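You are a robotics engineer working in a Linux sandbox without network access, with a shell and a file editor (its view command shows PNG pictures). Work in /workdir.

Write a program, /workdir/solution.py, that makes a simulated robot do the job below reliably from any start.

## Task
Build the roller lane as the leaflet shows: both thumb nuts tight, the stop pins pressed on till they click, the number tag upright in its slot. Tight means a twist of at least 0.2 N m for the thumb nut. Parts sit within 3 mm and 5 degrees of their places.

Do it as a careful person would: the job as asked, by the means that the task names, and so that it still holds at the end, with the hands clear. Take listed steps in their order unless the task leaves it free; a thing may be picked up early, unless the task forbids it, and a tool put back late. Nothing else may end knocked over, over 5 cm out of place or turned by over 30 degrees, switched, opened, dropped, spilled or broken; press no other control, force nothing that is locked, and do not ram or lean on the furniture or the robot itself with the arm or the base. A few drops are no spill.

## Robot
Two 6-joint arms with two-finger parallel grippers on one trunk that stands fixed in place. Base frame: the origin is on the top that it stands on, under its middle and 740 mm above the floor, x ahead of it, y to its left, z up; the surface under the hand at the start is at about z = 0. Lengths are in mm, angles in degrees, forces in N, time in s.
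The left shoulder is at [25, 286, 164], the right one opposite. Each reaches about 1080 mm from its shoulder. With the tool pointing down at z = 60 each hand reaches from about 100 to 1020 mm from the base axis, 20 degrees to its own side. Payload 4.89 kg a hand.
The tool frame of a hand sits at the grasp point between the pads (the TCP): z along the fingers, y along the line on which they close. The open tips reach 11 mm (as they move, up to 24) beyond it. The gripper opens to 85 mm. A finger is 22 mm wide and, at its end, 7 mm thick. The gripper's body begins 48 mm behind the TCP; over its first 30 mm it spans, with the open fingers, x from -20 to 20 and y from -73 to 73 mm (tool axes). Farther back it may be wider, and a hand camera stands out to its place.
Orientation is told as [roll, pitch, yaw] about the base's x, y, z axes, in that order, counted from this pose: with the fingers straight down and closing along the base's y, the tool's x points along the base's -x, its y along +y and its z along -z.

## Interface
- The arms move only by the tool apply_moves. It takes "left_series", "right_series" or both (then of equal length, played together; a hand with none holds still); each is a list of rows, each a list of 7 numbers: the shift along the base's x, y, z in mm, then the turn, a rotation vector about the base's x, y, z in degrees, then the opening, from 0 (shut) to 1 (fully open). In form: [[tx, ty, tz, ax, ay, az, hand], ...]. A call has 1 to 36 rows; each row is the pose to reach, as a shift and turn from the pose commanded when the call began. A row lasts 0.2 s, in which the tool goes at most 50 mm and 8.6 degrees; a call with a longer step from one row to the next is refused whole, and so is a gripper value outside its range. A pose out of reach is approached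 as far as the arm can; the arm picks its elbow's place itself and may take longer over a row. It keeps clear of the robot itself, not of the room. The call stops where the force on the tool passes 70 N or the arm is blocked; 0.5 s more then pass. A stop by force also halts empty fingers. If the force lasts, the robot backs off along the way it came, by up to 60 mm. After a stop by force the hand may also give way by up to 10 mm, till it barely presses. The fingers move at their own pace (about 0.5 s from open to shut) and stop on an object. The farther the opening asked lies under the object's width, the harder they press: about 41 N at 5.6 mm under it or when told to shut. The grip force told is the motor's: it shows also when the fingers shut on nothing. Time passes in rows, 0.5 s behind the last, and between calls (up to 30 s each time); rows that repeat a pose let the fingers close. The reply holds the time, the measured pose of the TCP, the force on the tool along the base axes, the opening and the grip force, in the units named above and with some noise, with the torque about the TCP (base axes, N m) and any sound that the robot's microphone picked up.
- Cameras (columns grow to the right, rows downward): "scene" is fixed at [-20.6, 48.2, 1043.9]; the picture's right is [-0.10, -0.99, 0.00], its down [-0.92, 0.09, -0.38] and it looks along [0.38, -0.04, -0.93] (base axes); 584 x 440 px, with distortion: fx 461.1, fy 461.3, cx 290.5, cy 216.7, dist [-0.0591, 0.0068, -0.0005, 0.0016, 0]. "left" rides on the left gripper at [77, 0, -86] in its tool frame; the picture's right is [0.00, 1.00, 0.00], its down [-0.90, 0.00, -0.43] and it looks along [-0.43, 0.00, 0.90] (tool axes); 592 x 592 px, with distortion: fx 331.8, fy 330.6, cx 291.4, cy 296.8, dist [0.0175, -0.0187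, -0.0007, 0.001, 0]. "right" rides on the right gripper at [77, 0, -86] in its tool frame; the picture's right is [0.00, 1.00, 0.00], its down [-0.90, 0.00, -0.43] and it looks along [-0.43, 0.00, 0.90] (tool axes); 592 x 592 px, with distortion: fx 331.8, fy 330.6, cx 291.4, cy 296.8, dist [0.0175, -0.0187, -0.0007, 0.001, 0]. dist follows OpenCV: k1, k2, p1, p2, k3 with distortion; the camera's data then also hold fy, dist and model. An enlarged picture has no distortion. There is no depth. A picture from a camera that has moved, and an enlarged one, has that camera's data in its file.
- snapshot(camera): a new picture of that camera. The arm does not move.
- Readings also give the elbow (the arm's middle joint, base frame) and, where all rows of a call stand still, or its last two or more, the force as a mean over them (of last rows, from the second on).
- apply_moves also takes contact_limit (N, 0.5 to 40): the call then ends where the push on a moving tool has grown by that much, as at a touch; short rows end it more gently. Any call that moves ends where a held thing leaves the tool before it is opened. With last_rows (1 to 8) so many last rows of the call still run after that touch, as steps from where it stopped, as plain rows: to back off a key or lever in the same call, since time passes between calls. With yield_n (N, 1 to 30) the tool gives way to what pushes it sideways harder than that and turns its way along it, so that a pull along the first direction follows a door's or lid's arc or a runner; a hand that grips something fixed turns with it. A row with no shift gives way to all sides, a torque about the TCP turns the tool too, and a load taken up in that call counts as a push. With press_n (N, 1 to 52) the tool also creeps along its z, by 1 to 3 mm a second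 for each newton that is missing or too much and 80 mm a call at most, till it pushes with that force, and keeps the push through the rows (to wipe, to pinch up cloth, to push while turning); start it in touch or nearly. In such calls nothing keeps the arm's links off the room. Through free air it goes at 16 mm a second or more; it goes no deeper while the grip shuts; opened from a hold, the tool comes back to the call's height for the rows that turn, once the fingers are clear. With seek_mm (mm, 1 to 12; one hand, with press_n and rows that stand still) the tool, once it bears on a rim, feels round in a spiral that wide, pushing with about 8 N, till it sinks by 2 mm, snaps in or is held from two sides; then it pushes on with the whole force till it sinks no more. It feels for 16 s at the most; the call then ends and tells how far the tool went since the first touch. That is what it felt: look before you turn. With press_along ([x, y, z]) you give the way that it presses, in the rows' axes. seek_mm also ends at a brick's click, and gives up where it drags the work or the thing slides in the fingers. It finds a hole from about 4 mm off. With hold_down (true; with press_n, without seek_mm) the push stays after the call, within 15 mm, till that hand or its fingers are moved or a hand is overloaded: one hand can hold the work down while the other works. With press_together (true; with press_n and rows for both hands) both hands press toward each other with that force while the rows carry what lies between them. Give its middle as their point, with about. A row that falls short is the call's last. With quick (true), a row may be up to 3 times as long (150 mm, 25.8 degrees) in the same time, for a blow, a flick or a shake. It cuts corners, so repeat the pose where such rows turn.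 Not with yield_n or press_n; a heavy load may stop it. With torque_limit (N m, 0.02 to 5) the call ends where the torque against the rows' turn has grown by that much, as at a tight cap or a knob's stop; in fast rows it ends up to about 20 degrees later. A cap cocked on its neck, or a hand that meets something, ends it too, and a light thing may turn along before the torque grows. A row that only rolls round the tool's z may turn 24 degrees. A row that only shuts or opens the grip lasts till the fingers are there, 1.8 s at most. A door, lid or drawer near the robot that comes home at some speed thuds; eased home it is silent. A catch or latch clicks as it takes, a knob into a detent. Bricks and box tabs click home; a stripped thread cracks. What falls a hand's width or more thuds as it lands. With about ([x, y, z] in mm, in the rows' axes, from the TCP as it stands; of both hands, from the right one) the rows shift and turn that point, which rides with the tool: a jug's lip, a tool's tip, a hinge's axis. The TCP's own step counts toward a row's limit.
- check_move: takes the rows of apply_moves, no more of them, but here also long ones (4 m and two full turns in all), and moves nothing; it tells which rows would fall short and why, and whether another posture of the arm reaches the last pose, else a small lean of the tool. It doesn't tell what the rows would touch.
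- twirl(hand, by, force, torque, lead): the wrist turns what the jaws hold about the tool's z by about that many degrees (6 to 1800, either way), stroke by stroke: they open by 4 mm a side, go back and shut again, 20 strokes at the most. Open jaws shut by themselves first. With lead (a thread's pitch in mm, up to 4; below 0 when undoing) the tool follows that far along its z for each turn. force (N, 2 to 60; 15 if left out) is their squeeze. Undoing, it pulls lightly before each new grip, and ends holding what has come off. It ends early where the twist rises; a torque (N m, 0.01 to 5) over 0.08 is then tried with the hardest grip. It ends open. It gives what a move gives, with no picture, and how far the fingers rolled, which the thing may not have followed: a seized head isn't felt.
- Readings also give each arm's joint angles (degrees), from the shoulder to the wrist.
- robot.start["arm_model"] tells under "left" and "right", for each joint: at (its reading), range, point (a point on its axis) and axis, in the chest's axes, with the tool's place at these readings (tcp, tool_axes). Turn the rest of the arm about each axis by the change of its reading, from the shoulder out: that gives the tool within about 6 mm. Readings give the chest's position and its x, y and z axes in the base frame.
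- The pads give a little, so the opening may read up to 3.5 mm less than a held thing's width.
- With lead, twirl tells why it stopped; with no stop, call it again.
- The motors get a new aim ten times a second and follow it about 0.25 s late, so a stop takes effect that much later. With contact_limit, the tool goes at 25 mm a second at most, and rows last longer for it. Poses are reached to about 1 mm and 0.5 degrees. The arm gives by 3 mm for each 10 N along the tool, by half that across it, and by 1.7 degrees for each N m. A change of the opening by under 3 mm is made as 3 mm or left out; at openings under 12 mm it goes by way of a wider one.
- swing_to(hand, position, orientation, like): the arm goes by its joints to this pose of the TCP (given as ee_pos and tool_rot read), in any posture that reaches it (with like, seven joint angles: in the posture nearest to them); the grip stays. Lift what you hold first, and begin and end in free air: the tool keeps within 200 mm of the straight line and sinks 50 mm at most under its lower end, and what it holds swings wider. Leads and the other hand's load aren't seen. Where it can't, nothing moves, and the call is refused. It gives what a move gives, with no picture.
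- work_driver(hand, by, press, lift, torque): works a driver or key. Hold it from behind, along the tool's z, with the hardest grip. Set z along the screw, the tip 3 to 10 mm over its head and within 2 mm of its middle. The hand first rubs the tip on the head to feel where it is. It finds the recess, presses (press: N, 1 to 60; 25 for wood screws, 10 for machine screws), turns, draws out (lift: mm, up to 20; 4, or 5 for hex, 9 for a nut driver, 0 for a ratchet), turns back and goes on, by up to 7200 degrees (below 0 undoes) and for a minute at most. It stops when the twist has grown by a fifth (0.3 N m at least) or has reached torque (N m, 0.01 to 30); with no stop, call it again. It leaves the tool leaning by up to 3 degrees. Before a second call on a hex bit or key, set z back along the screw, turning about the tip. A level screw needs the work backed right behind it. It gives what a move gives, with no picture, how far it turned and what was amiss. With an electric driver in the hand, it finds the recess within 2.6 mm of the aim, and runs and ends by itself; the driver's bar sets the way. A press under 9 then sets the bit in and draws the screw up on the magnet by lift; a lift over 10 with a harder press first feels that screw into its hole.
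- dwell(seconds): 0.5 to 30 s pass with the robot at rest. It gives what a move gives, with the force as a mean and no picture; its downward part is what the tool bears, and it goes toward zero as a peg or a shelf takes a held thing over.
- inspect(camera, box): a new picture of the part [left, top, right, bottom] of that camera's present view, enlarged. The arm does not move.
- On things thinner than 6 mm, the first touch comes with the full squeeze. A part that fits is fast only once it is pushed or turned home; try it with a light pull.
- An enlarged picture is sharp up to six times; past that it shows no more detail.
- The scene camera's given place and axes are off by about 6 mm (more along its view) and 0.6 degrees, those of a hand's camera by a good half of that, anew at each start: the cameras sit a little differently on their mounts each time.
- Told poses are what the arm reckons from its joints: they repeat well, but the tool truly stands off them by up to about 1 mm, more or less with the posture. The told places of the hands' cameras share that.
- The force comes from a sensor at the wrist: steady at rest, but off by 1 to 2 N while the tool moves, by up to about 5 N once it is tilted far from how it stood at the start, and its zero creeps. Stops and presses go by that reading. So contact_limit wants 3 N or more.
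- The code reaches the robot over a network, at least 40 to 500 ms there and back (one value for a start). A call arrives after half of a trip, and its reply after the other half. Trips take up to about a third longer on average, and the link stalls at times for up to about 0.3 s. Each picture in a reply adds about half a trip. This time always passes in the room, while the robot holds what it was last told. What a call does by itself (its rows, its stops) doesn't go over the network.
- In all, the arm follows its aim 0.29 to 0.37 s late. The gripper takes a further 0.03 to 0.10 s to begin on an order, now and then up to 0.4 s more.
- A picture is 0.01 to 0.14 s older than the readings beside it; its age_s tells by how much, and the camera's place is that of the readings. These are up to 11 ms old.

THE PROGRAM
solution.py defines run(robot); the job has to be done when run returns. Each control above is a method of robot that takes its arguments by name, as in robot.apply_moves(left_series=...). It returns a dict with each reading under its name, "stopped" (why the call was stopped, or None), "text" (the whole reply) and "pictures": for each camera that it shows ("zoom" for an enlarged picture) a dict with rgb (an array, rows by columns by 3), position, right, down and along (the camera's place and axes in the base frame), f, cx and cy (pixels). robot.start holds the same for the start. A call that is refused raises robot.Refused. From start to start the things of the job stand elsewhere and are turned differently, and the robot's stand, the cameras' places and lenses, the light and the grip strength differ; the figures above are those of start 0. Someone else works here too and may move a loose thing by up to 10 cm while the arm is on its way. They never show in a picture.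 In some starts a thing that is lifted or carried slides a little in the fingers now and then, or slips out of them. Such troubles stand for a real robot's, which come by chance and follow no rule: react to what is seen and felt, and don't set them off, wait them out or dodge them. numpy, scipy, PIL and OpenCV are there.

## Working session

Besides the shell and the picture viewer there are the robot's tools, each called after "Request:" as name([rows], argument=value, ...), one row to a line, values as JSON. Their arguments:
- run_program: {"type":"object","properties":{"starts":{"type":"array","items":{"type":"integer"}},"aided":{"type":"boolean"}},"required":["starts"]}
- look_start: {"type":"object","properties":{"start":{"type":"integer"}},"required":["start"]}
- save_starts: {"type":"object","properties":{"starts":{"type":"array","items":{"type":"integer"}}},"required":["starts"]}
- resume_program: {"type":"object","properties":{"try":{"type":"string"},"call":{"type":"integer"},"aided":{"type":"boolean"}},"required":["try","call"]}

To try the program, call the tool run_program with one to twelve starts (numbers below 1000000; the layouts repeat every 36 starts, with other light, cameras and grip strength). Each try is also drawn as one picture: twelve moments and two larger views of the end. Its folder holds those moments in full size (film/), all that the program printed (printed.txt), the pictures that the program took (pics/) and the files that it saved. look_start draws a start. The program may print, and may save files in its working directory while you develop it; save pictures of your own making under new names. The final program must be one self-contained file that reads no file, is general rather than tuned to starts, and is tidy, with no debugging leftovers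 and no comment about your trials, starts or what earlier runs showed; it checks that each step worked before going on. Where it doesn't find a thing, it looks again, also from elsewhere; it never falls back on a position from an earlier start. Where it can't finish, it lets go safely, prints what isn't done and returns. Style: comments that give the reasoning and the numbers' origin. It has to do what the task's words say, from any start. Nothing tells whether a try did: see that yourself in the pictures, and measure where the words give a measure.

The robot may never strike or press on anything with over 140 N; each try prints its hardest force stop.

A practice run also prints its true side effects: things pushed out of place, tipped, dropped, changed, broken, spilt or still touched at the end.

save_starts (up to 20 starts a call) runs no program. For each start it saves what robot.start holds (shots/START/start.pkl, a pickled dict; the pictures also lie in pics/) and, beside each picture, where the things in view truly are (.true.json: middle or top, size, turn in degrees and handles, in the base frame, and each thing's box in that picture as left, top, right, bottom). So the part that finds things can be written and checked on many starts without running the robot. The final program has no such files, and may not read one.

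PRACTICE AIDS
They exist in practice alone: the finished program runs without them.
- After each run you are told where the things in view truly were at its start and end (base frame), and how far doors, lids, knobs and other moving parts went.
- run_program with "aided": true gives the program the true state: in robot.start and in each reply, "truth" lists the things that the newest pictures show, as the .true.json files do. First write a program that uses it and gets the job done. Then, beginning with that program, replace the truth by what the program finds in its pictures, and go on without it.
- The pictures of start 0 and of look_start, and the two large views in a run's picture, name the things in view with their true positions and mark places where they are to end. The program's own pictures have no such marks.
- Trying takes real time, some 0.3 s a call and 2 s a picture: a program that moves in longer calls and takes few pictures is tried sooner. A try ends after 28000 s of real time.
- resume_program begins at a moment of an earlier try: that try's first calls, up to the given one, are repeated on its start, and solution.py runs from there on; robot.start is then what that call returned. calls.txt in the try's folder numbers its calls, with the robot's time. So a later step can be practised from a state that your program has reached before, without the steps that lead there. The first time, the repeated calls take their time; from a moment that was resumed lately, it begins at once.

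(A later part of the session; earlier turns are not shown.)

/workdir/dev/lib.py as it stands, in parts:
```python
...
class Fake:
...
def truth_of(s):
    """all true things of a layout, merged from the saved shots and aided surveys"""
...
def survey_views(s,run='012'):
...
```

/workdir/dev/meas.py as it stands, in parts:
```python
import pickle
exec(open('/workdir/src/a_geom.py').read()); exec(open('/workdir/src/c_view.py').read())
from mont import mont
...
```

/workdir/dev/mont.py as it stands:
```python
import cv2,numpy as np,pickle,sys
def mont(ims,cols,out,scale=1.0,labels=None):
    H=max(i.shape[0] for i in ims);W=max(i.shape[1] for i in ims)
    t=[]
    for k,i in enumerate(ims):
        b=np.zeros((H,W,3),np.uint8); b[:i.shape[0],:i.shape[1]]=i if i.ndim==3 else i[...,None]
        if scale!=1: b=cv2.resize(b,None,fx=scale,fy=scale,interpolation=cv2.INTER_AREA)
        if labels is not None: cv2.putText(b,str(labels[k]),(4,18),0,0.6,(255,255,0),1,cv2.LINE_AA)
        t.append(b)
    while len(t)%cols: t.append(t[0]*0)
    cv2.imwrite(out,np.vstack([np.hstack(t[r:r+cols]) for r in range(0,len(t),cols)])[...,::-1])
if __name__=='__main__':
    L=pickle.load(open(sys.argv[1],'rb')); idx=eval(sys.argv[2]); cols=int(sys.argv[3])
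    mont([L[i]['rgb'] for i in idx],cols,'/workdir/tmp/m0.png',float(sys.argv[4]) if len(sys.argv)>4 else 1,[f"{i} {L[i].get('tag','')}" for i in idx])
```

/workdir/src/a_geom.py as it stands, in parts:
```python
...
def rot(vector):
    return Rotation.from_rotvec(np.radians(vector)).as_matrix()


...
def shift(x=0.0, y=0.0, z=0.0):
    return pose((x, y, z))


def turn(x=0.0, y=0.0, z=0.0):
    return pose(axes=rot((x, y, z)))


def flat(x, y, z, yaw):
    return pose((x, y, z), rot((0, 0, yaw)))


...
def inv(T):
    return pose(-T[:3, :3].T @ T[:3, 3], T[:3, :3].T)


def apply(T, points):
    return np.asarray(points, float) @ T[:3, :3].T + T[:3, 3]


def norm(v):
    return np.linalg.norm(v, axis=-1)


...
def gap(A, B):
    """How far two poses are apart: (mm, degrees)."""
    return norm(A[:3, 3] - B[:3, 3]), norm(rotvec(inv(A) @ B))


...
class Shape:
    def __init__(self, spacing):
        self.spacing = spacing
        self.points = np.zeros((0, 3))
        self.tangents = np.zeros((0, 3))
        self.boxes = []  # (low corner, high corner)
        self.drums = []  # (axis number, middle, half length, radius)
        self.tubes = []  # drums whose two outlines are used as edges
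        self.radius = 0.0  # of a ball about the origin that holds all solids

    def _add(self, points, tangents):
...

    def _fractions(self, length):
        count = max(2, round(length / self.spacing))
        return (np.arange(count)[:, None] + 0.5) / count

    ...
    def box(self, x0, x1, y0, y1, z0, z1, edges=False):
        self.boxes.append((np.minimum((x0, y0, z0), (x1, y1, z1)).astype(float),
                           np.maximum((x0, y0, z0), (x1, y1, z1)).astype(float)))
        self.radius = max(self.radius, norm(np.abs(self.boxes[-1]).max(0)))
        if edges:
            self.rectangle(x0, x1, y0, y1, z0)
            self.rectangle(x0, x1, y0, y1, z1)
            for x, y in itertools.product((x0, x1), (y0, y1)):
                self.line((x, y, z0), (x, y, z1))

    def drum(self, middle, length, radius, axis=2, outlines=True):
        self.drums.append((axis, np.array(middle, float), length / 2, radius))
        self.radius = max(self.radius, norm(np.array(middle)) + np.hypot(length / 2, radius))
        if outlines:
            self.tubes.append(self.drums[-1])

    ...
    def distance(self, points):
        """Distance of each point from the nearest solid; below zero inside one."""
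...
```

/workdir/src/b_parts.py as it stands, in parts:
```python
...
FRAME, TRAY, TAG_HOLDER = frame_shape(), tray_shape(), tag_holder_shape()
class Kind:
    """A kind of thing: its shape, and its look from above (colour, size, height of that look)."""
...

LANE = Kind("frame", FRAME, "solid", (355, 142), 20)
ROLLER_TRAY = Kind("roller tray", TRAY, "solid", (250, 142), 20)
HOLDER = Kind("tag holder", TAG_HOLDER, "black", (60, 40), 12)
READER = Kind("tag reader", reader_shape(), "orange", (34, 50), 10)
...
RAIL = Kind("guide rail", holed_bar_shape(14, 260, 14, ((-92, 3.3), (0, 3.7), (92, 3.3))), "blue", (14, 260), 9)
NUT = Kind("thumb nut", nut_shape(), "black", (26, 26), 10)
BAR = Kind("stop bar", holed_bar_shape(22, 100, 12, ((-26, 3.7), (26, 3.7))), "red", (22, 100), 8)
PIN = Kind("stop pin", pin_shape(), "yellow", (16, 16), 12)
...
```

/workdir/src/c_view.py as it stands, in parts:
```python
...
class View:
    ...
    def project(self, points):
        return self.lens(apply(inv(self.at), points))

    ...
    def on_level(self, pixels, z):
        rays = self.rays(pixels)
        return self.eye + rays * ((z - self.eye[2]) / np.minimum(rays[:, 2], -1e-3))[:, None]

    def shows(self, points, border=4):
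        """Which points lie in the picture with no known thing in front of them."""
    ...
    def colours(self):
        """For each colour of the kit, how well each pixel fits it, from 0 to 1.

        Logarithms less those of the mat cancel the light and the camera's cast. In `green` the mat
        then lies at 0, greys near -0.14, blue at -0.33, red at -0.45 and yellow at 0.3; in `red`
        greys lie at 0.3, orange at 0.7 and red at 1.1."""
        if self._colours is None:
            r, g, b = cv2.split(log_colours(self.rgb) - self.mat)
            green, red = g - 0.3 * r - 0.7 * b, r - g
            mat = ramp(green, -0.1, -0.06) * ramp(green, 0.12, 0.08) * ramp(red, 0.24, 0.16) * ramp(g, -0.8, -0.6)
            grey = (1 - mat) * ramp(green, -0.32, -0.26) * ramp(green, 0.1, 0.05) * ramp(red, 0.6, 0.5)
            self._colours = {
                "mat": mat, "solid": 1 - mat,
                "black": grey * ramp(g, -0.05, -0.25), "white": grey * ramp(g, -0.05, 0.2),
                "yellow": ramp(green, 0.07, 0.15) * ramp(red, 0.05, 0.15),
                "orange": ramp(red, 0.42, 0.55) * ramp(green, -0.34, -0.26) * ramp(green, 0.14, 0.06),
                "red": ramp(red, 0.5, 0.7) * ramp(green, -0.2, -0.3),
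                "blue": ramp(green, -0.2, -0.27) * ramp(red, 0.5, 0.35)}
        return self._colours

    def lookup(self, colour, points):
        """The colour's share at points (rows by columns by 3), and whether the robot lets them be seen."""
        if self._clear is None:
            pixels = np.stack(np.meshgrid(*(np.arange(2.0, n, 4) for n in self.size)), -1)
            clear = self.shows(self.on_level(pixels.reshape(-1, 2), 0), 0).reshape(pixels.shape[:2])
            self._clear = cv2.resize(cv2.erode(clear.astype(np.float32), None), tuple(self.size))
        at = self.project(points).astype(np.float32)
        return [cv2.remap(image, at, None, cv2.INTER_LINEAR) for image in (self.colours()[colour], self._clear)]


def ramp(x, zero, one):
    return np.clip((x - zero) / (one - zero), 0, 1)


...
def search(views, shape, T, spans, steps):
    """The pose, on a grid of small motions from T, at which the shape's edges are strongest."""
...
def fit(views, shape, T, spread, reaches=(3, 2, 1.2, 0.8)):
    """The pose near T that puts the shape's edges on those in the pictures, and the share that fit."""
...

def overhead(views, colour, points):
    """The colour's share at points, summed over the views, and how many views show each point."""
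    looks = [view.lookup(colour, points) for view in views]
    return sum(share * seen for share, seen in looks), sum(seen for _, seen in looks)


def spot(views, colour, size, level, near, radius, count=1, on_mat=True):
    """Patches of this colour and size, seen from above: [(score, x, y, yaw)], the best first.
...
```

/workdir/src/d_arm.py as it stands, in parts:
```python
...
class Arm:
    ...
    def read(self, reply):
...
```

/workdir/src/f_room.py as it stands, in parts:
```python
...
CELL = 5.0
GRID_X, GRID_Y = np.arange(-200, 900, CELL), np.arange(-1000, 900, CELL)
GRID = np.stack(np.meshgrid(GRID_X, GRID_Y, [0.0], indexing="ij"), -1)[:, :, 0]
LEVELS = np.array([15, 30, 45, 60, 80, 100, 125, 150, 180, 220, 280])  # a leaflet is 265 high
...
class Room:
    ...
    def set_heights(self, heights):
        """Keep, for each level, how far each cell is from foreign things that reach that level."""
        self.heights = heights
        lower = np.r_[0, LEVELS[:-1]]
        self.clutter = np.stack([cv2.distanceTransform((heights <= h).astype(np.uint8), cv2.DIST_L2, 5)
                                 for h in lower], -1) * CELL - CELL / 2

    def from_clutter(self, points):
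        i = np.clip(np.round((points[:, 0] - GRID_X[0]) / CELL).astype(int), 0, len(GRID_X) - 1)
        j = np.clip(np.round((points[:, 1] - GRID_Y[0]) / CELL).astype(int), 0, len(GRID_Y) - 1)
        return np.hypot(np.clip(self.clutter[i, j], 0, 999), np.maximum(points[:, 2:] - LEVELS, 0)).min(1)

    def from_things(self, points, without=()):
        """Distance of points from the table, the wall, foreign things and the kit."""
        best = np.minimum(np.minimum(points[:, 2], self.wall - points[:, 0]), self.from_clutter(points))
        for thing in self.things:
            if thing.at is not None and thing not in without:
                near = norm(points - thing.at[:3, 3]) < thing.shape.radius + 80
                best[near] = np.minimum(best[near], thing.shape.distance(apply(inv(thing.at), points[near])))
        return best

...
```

View /workdir/tmp/m0.png

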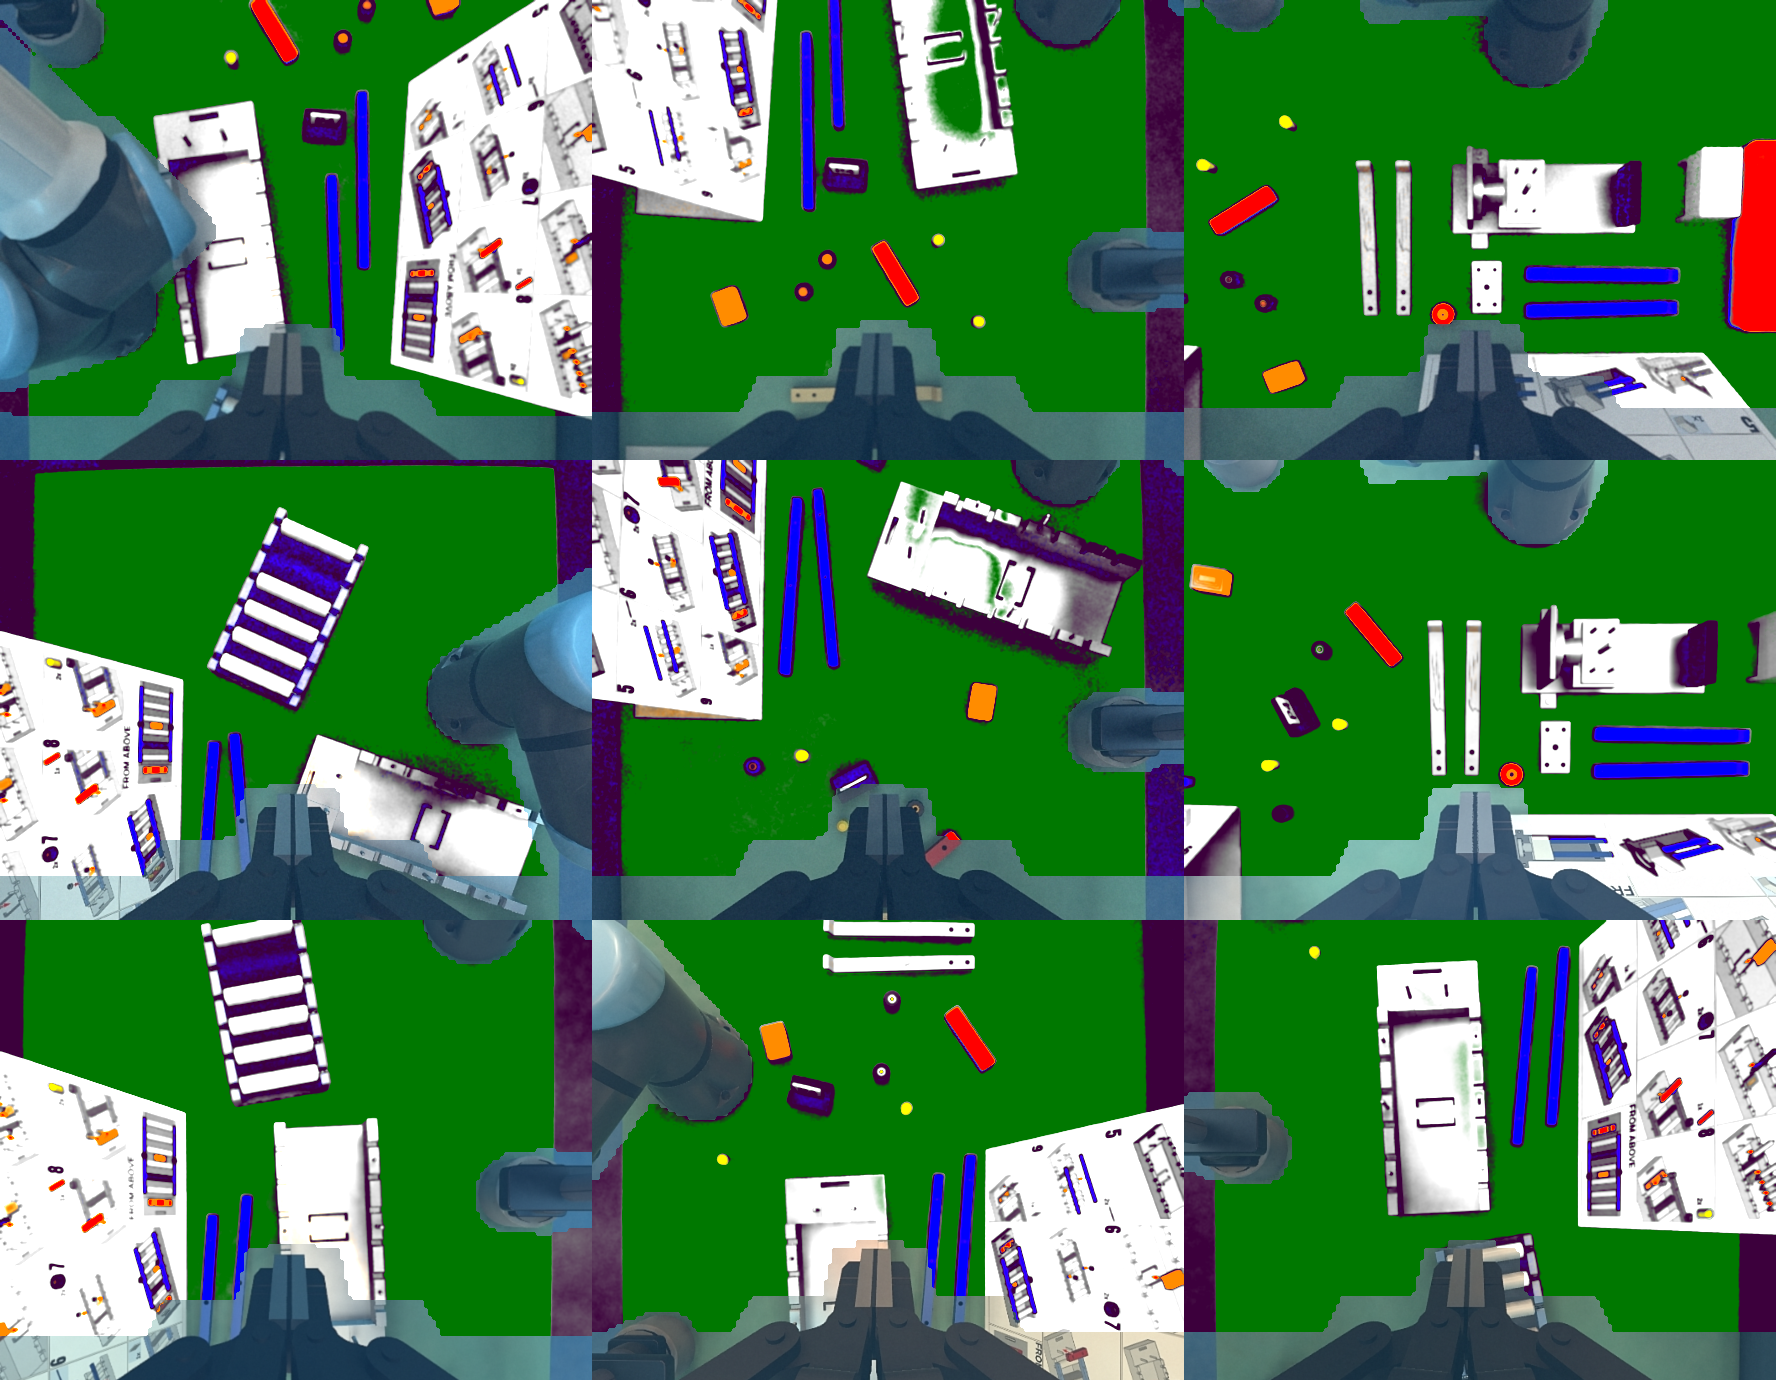

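```bash
cd /workdir; python3 - <<'E'
p='/workdir/src/c_view.py'; s=open(p).read()
a=s.index('            mat = ramp(green, -0.1'); b=s.index('        return self._colours')
s=s[:a]+'''            mat = ramp(abs(green - 0.01), 0.11, 0.07) * ramp(red, 0.24, 0.16) * ramp(abs(g + 0.2), 0.6, 0.5)
            grey = (1 - mat) * ramp(green, 0.1, 0.05) * ramp(red, 0.6, 0.5)
            self._colours = {
                "mat": mat, "solid": 1 - mat,
                "black": grey * ramp(g, -0.05, -0.25) * ramp(b, 0.1, -0.1),
                "white": grey * ramp(g, -0.05, 0.2) * ramp(green, -0.32, -0.26),
                "yellow": ramp(green, 0.07, 0.15) * ramp(red, 0.05, 0.15),
                "orange": ramp(red, 0.42, 0.55) * ramp(green, -0.34, -0.26) * ramp(green, 0.14, 0.06),
                "red": ramp(red, 0.5, 0.7) * ramp(green, -0.2, -0.3),
                "blue": ramp(green, -0.2, -0.27) * ramp(red, 0.5, 0.35) * ramp(b, -0.3, -0.1)}
'''+s[b:]
open(p,'w').write(s)
E
cat > dev/t5.py <<'E'
exec(open('/workdir/dev/lib.py').read())
for s in [0,1,2,3,4,5,8,9,11,18,32]:
    V=survey_views(s); T=truth_of(s); t0=time.time(); out=[]
    near=np.array([300,-100.]); rad=600
    for k,name,n in ((LANE,'lane frame',1),(ROLLER_TRAY,'roller holder',1),(HOLDER,'number tag',1),(READER,0,1),(RAIL,0,2),(NUT,0,2),(BAR,0,1),(PIN,0,2)):
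        f=spot(V,k.colour,k.size,k.level,near,rad,n+1)
        tr=[t for t in T if t['name']==(name or k.name)]
        if k is ROLLER_TRAY: tr=[dict(centre=np.mean([t['centre'] for t in T if t['name'].endswith(' roller')],0))]
        if k is LANE: near=np.array(f[0][1:3]); rad=650
        out.append(k.name.split()[-1][:4]+' '+' '.join('%.2f/%d'%(c[0],min(norm(np.array(t['centre'][:2])-c[1:3]) for t in tr)) for c in f))
    print(s,' | '.join(out),'%.1fs'%(time.time()-t0))
E
python3 dev/t5.py
```

```text
0 fram 0.75/3 0.64/291 | tray 0.88/4 0.64/286 | hold 0.74/3 0.36/771 | read 0.81/2 0.18/533 | rail 0.62/3 0.60/2 0.32/138 | nut 0.62/5 0.56/5 0.46/95 | bar 0.80/4 0.31/65 | pin 0.75/4 0.69/3 0.07/103 19.0s
1 fram 0.73/275 0.66/6 | tray 0.89/2 0.57/444 | hold 0.78/2 0.36/798 | read 0.14/36 0.07/171 | rail 0.64/1 0.43/0 0.34/136 | nut 0.80/2 0.77/1 0.47/161 | bar 0.71/2 0.27/63 | pin 0.59/7 0.13/18 0.13/658 19.5s
2 fram 0.70/2 0.70/393 | tray 0.94/7 0.64/464 | hold 0.67/4 0.51/822 | read 0.73/4 0.17/361 | rail 0.80/1 0.71/6 0.41/58 | nut 0.68/3 0.62/5 0.46/114 | bar 0.73/2 0.31/62 | pin 0.68/6 0.60/4 0.17/18 21.9s
3 fram 0.81/1 0.68/381 | tray 0.90/0 0.72/420 | hold 0.79/1 0.46/609 | read 0.92/1 0.16/287 | rail 0.64/2 0.58/0 0.34/138 | nut 0.91/1 0.74/2 0.51/282 | bar 0.87/2 0.30/63 | pin 0.87/1 0.85/0 0.10/695 21.0s
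4 fram 0.68/358 0.61/6 | tray 0.93/6 0.54/302 | hold 0.73/1 0.41/804 | read 0.81/0 0.16/307 | rail 0.84/4 0.80/1 0.39/143 | nut 0.91/0 0.69/4 0.48/76 | bar 0.02/575 0.02/87 | pin 0.84/1 0.15/15 0.07/551 20.0s
5 fram 0.63/334 0.62/11 | tray 0.85/8 0.52/301 | hold 0.77/0 0.50/919 | read 0.67/3 0.13/258 | rail 0.50/4 0.49/2 0.27/139 | nut 0.67/0 0.57/817 0.55/794 | bar 0.81/0 0.30/61 | pin 0.83/0 0.13/16 0.06/16 18.6s
8 fram 0.87/1 0.68/316 | tray 0.97/2 0.73/409 | hold 0.81/4 0.38/354 | read 0.85/4 0.20/364 | rail 0.76/2 0.71/4 0.37/112 | nut 0.66/5 0.66/7 0.50/97 | bar 0.82/3 0.31/64 | pin 0.83/2 0.77/0 0.12/605 19.7s
9 fram 0.74/4 0.70/386 | tray 0.90/9 0.61/358 | hold 0.73/2 0.37/498 | read 0.78/1 0.15/247 | rail 0.67/4 0.65/3 0.34/93 | nut 0.73/2 0.57/4 0.47/94 | bar 0.81/3 0.30/61 | pin 0.67/1 0.67/1 0.19/14 19.8s
11 fram 0.77/9 0.67/384 | tray 0.89/3 0.68/430 | hold 0.84/2 0.43/212 | read 0.46/2 0.18/253 | rail 0.80/0 0.75/4 0.40/128 | nut 0.98/3 0.85/4 0.49/104 | bar 0.93/1 0.35/62 | pin 0.98/1 0.85/5 0.13/19 18.0s
18 fram 0.85/2 0.65/372 | tray 0.91/1 0.73/453 | hold 0.79/2 0.47/580 | read 0.65/1 0.18/628 | rail 0.77/3 0.71/3 0.37/127 | nut 0.93/0 0.91/2 0.51/69 | bar 0.83/1 0.31/62 | pin 0.95/1 0.86/2 0.04/667 20.2s
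32 fram 0.81/378 0.74/3 | tray 0.99/12 0.62/429 | hold 0.66/2 0.40/679 | read 0.06/432 0.05/462 | rail 0.84/3 0.73/4 0.41/43 | nut 0.44/119 0.44/147 0.42/535 | bar 0.43/44 0.22/54 | pin 0.70/2 0.10/16 0.04/653 18.5s
```

```bash
cd /workdir; python3 - <<'E'
p='/workdir/src/c_view.py'; s=open(p).read()
a=s.index('    def lookup('); b=s.index('def ramp(')
s=s[:a]+'''    def lookup(self, colours, points):
        """These colours' shares at points (rows by columns by 3), and whether the robot lets them be seen."""
        if self._clear is None:
            pixels = np.stack(np.meshgrid(*(np.arange(2.0, n, 4) for n in self.size)), -1)
            clear = self.shows(self.on_level(pixels.reshape(-1, 2), 0), 0).reshape(pixels.shape[:2])
            self._clear = cv2.resize(cv2.erode(clear.astype(np.float32), None), tuple(self.size))
        # Pixels vary smoothly over a plane, so those of every fourth point are enough.
        at = self.project(points[::4, ::4]).astype(np.float32)
        at = cv2.warpAffine(at, np.diag([4.0, 4.0, 0])[:2], points.shape[1::-1], borderMode=cv2.BORDER_REPLICATE)
        seen = cv2.remap(self._clear, at, None, cv2.INTER_LINEAR)
        return np.array([cv2.remap(self.colours()[c], at, None, cv2.INTER_LINEAR) * seen for c in colours] + [seen])


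'''+s[b:]
a=s.index('def overhead(')
s=s[:a]+'''def spot(views, colour, size, level, near, radius, taken=(), on_mat=True):
    """Patches of this colour and size, seen from above: (score, x, y, yaw), the best first.

    A patch scores by its colour inside, times the mat (or any other colour) in a band around it.
    Its middle may not lie on one of the taken things."""
    cell = max(2.0, round(np.sqrt(min(size)) / 2))
    half = np.array(size) / 2
    reach = norm(half) + 18
    xs = np.arange(max(near[0] - radius, -40) - reach, min(near[0] + radius, 720) + reach, cell)
    ys = np.arange(near[1] - radius - reach, near[1] + radius + reach, cell)
    points = np.stack(np.meshgrid(xs, ys, [level], indexing="ij"), -1)[:, :, 0]
    inner, mat, seen = sum(view.lookup((colour, "mat"), points) for view in views)
    inner, outer, seen = (m / np.maximum(seen, 1) for m in (inner, mat if on_mat else seen - inner, seen))
    steps = np.arange(-round(reach / cell), round(reach / cell) + 1) * cell
    offsets = np.stack(np.meshgrid(steps, steps, indexing="ij"), -1)
    best, best_yaw = np.zeros(seen.shape), np.zeros(seen.shape)
    for yaw in [0] if size[0] == size[1] else np.arange(0, 180, min(10, 450 * cell / max(size), 900 / max(size))):
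        local = offsets @ rot((0, 0, yaw))[:2, :2]
        out = norm(local) - half[0] if size[0] == size[1] else (np.abs(local) - half).max(-1)
        score = 1.0
        for image, zone in ((inner, out < 0), (outer, (out > 4) & (out < 14))):
            kernel = zone.astype(np.float32) / zone.sum()
            # What no view shows counts neither way, as long as it is a small part.
            score = score * cv2.filter2D(image, -1, kernel) / np.maximum(cv2.filter2D(seen, -1, kernel), 0.7)
        best_yaw[score > best] = yaw
        best = np.maximum(best, score)
    best[norm(points[..., :2] - near[:2]) > radius] = 0
    while best.max() > 0.1:
        i, j = np.unravel_index(best.argmax(), best.shape)
        if not any(thing.covers(points[i, j]) for thing in taken):
            yield best[i, j], xs[i], ys[j], best_yaw[i, j]
        local = (points[..., :2] - (xs[i], ys[j])) @ rot((0, 0, best_yaw[i, j]))[:2, :2]
        best[(np.abs(local) < half + min(*half, 15)).all(-1)] = 0
'''
s=s.replace("min(10, 450 * cell / max(size), 900 / max(size))","min(10, 900 / max(size))")
open(p,'w').write(s)
p='/workdir/src/b_parts.py'; s=open(p).read()
s=s.replace('''

LANE = Kind(''','''

class Thing:
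    def __init__(self, kind, at=None):
        self.kind, self.shape, self.at = kind, kind.shape, at
        self.placed = False

    def covers(self, points, grow=0.0):
        """Whether points lie over the thing's footprint, grown by so much."""
        low, high = self.shape.low[:2] - grow, self.shape.high[:2] + grow
        local = apply(inv(self.at), points)[..., :2]
        return ((local > low) & (local < high)).all(-1)


LANE = Kind(''')
open(p,'w').write(s)
p='/workdir/src/a_geom.py'; s=open(p).read()
s=s.replace('''        self.radius = 0.0  # of a ball about the origin that holds all solids
''','''        self.low, self.high = np.full(3, np.inf), np.full(3, -np.inf)  # a box around all solids
''')
s=s.replace('''        self.radius = max(self.radius, norm(np.abs(self.boxes[-1]).max(0)))
''','''        self._enclose(*self.boxes[-1])
''')
s=s.replace('''        self.radius = max(self.radius, norm(np.array(middle)) + np.hypot(length / 2, radius))
''','''        half = np.where(np.arange(3) == axis, length / 2, radius)
        self._enclose(middle - half, middle + half)
''')
s=s.replace('''    def _fractions(''','''    def _enclose(self, low, high):
        self.low, self.high = np.minimum(self.low, low), np.maximum(self.high, high)

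    def _fractions(''')
open(p,'w').write(s)
p='/workdir/src/f_room.py'; s=open(p).read()
s=s.replace('''                near = norm(points - thing.at[:3, 3]) < thing.shape.radius + 80
                best[near] = np.minimum(best[near], thing.shape.distance(apply(inv(thing.at), points[near])))
''','''                local = apply(inv(thing.at), points)
                near = ((local > thing.shape.low - 70) & (local < thing.shape.high + 70)).all(1)
                if near.any():
                    best[near] = np.minimum(best[near], thing.shape.distance(local[near]))
''')
s=s.replace('''    def from_clutter(''','''    def map_out(self, views):
        """Whatever is neither bare mat nor part of the kit is in the way."""
        def disc(mm):
            return cv2.getStructuringElement(cv2.MORPH_ELLIPSE, (round(mm / CELL),) * 2)

        def opened(mask, kernel):
            return cv2.morphologyEx(mask.astype(np.uint8), cv2.MORPH_OPEN, kernel) > 0

        mat = opened(np.max([view.lookup(("mat",), GRID)[0] for view in views], 0) > 0.6, disc(15))
        self.wall = GRID_X[mat.sum(1) > 10].max()  # the table's far edge
        table = np.zeros(mat.shape, np.uint8)
        cv2.fillConvexPoly(table, cv2.convexHull(cv2.findNonZero(mat.astype(np.uint8))), 1)
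        # Just beyond the table's near and right edges there is air.
        air = (table == 0) & (cv2.dilate(table, disc(405)) > 0) & (GRID[..., :2] < 0).any(-1)
        free = mat | air | (norm(GRID) < 75)
        for arm in self.arms:
            free |= norm(GRID[..., :2] - arm.shoulder[:2]) < 105
        for thing in self.things:
            if thing.at is not None:  # with the strip that it hides or shades
                free |= thing.covers(GRID, 6 + 0.5 * thing.shape.high[2])
        # Slim things lie low. Broad ones, and what no view shows, may be as high as a leaflet.
        taken = opened(~free, disc(15))
        heights = np.where(opened(taken, disc(55)), LEVELS[-1], 30 * taken)
        # Only leaflets reach back that far from a straight front, and they lean back by 25 degrees.
        depth = np.zeros(mat.shape)
        for i in range(1, len(depth)):
            depth[i] = (depth[i - 1] + CELL) * taken[i]
        leaflets = opened(taken, np.ones((round(170 / CELL), 1), np.uint8)) & (GRID[..., 0] > self.wall - 260)
        self.set_heights(np.where(leaflets, np.minimum(heights, depth / np.tan(np.radians(25))), heights))

    def from_clutter(''')
open(p,'w').write(s)
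E
cat > dev/t5.py <<'E'
exec(open('/workdir/dev/lib.py').read())
ims=[]; W={}
for s in [0,1,2,3,4,5,8,9,11,18,32]:
    V=survey_views(s); T=truth_of(s); t0=time.time(); out=[]
    rb=Fake(s); room=Room([Arm(rb,'left'),Arm(rb,'right')])
    near=np.array([300,-200.]); rad=700
    for k,name,n in ((ROLLER_TRAY,'roller holder',1),(LANE,'lane frame',1),(HOLDER,'number tag',1),(READER,0,1),(RAIL,0,2),(BAR,0,1),(NUT,0,2),(PIN,0,2)):
        f=list(itertools.islice(spot(V,k.colour,k.size,k.level,near,rad,room.things),n+1))
        tr=[t for t in T if t['name']==(name or k.name)]
        if k is ROLLER_TRAY: tr=[dict(centre=np.mean([t['centre'] for t in T if t['name'].endswith(' roller')],0))]
        ex=''
        for c in f[:n]:
            P=flat(c[1],c[2],0,c[3])
            if k is LANE:
                near=np.array(c[1:3]); rad=650
                o=[search(V,FRAME,P@turn(z=a)@shift(27.5),(12,12,0,0,0,3),(3,3,1,1,1,1)) for a in (0,180)]
                P=max(o,key=lambda a:a[1])[0]; P,qq=fit(V,FRAME,P,(5,5,0,0,0,2),(4,3,2))
                tt=flat(*tr[0]['centre'][:2],0,tr[0]['yaw'])@shift(27.5); ex='(%.2f %.2f q%.2f e%.1f %.1f)'%(o[0][1],o[1][1],qq,*gap(P,tt))
            room.things.append(Thing(k,P))
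        out.append(k.name.split()[-1][:4]+' '+' '.join('%.2f/%d'%(c[0],min(norm(np.array(t['centre'][:2])-c[1:3]) for t in tr)) for c in f)+ex)
    room.map_out(V)
    print(s,' | '.join(out),room.wall,'%.1fs'%(time.time()-t0))
    im=cv2.applyColorMap((np.sqrt(room.heights/280)*255).astype(np.uint8),cv2.COLORMAP_VIRIDIS)[...,::-1].copy()
    for t in room.things: im[t.covers(GRID)]=(255,255,255)
    ims.append(im[::-1,::-1])
mont(ims,3,'/workdir/tmp/m0.png',1.4)
E
python3 dev/t5.py
```

```text
0 tray 0.87/6 0.65/405 | fram 0.75/2 0.61/630(0.37 0.49 q0.34 e2.3 0.7) | hold 0.76/5 0.36/770 | read 0.80/2 0.18/534 | rail 0.65/3 0.65/4 0.34/105 | bar 0.80/5 0.31/65 | nut 0.61/2 0.55/3 0.36/339 | pin 0.76/3 0.68/2 690.0 16.0s
1 tray 0.88/4 0.58/274 | fram 0.64/5 0.48/243(0.35 0.54 q0.41 e4.2 0.1) | hold 0.77/1 0.50/459 | read 0.81/0 0.18/40 | rail 0.67/1 0.46/1 0.34/136 | bar 0.71/2 0.27/63 | nut 0.80/1 0.76/4 0.33/727 | pin 0.68/5 0.59/7 0.13/18 740.0 14.4s
2 tray 0.92/10 0.66/466 | fram 0.68/5 0.60/691(0.37 0.51 q0.27 e5.4 1.0) | hold 0.68/3 0.48/820 | read 0.73/5 0.18/27 | rail 0.83/1 0.73/7 0.42/58 | bar 0.75/2 0.31/59 | nut 0.67/2 0.62/4 0.41/141 | pin 0.68/7 0.60/4 0.14/19 730.0 13.4s
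3 tray 0.90/1 0.70/425 | fram 0.79/4 0.49/291(0.35 0.54 q0.39 e1.3 0.5) | hold 0.81/2 0.37/601 | read 0.92/0 0.17/287 | rail 0.68/1 0.61/0 0.36/137 | bar 0.86/2 0.31/64 | nut 0.92/1 0.75/2 0.38/814 | pin 0.87/1 0.85/0 0.10/695 745.0 11.8s
4 tray 0.93/2 0.62/1041 | fram 0.61/8 0.59/737(0.45 0.29 q0.28 e1.5 0.1) | hold 0.73/1 0.35/715 | read 0.81/1 0.16/42 | rail 0.81/2 0.74/2 0.39/139 | bar 0.83/1 0.32/63 | nut 0.90/1 0.72/1 0.41/312 | pin 0.93/1 0.83/1 0.12/16 730.0 13.1s
5 tray 0.86/9 0.53/301 | fram 0.61/9 0.60/533(0.52 0.32 q0.33 e6.5 0.5) | hold 0.77/1 0.35/833 | read 0.66/4 0.15/35 | rail 0.51/5 0.49/3 0.28/140 | bar 0.80/1 0.32/60 | nut 0.84/3 0.68/1 0.39/389 | pin 0.93/0 0.83/1 0.13/16 745.0 12.9s
8 tray 0.97/1 0.72/407 | fram 0.84/0 0.49/290(0.36 0.48 q0.29 e3.7 0.5) | hold 0.81/5 0.39/342 | read 0.85/5 0.19/364 | rail 0.77/2 0.75/3 0.37/112 | bar 0.81/2 0.31/64 | nut 0.65/5 0.65/3 0.45/254 | pin 0.84/1 0.77/1 0.12/606 735.0 14.1s
9 tray 0.89/1 0.61/468 | fram 0.74/3 0.48/367(0.46 0.34 q0.31 e4.2 0.0) | hold 0.73/2 0.36/771 | read 0.78/1 0.17/30 | rail 0.70/1 0.63/4 0.34/91 | bar 0.81/3 0.31/60 | nut 0.74/1 0.57/3 0.45/706 | pin 0.67/2 0.67/1 0.19/14 735.0 14.2s
11 tray 0.89/3 0.67/428 | fram 0.73/12 0.49/434(0.37 0.50 q0.43 e3.7 0.3) | hold 0.83/4 0.43/211 | read 0.44/3 0.18/252 | rail 0.84/1 0.72/2 0.40/128 | bar 0.92/1 0.34/63 | nut 0.98/3 0.85/6 0.41/631 | pin 0.98/2 0.85/3 0.15/18 635.0 15.1s
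18 tray 0.88/4 0.74/450 | fram 0.79/1 0.49/279(0.40 0.54 q0.34 e0.7 0.0) | hold 0.79/1 0.49/581 | read 0.64/0 0.20/628 | rail 0.81/3 0.81/1 0.39/137 | bar 0.85/1 0.30/64 | nut 0.93/0 0.89/3 0.38/159 | pin 0.95/1 0.88/2 735.0 14.6s
32 tray 0.98/14 0.65/1106 | fram 0.73/4 0.59/708(0.38 0.52 q0.30 e3.2 0.6) | hold 0.67/3 0.38/610 | read 0.79/3 0.18/39 | rail 0.80/1 0.79/4 0.41/42 | bar 0.76/0 0.31/62 | nut 0.83/1 0.71/1 0.41/447 | pin 0.69/2 0.61/1 735.0 15.4s
```

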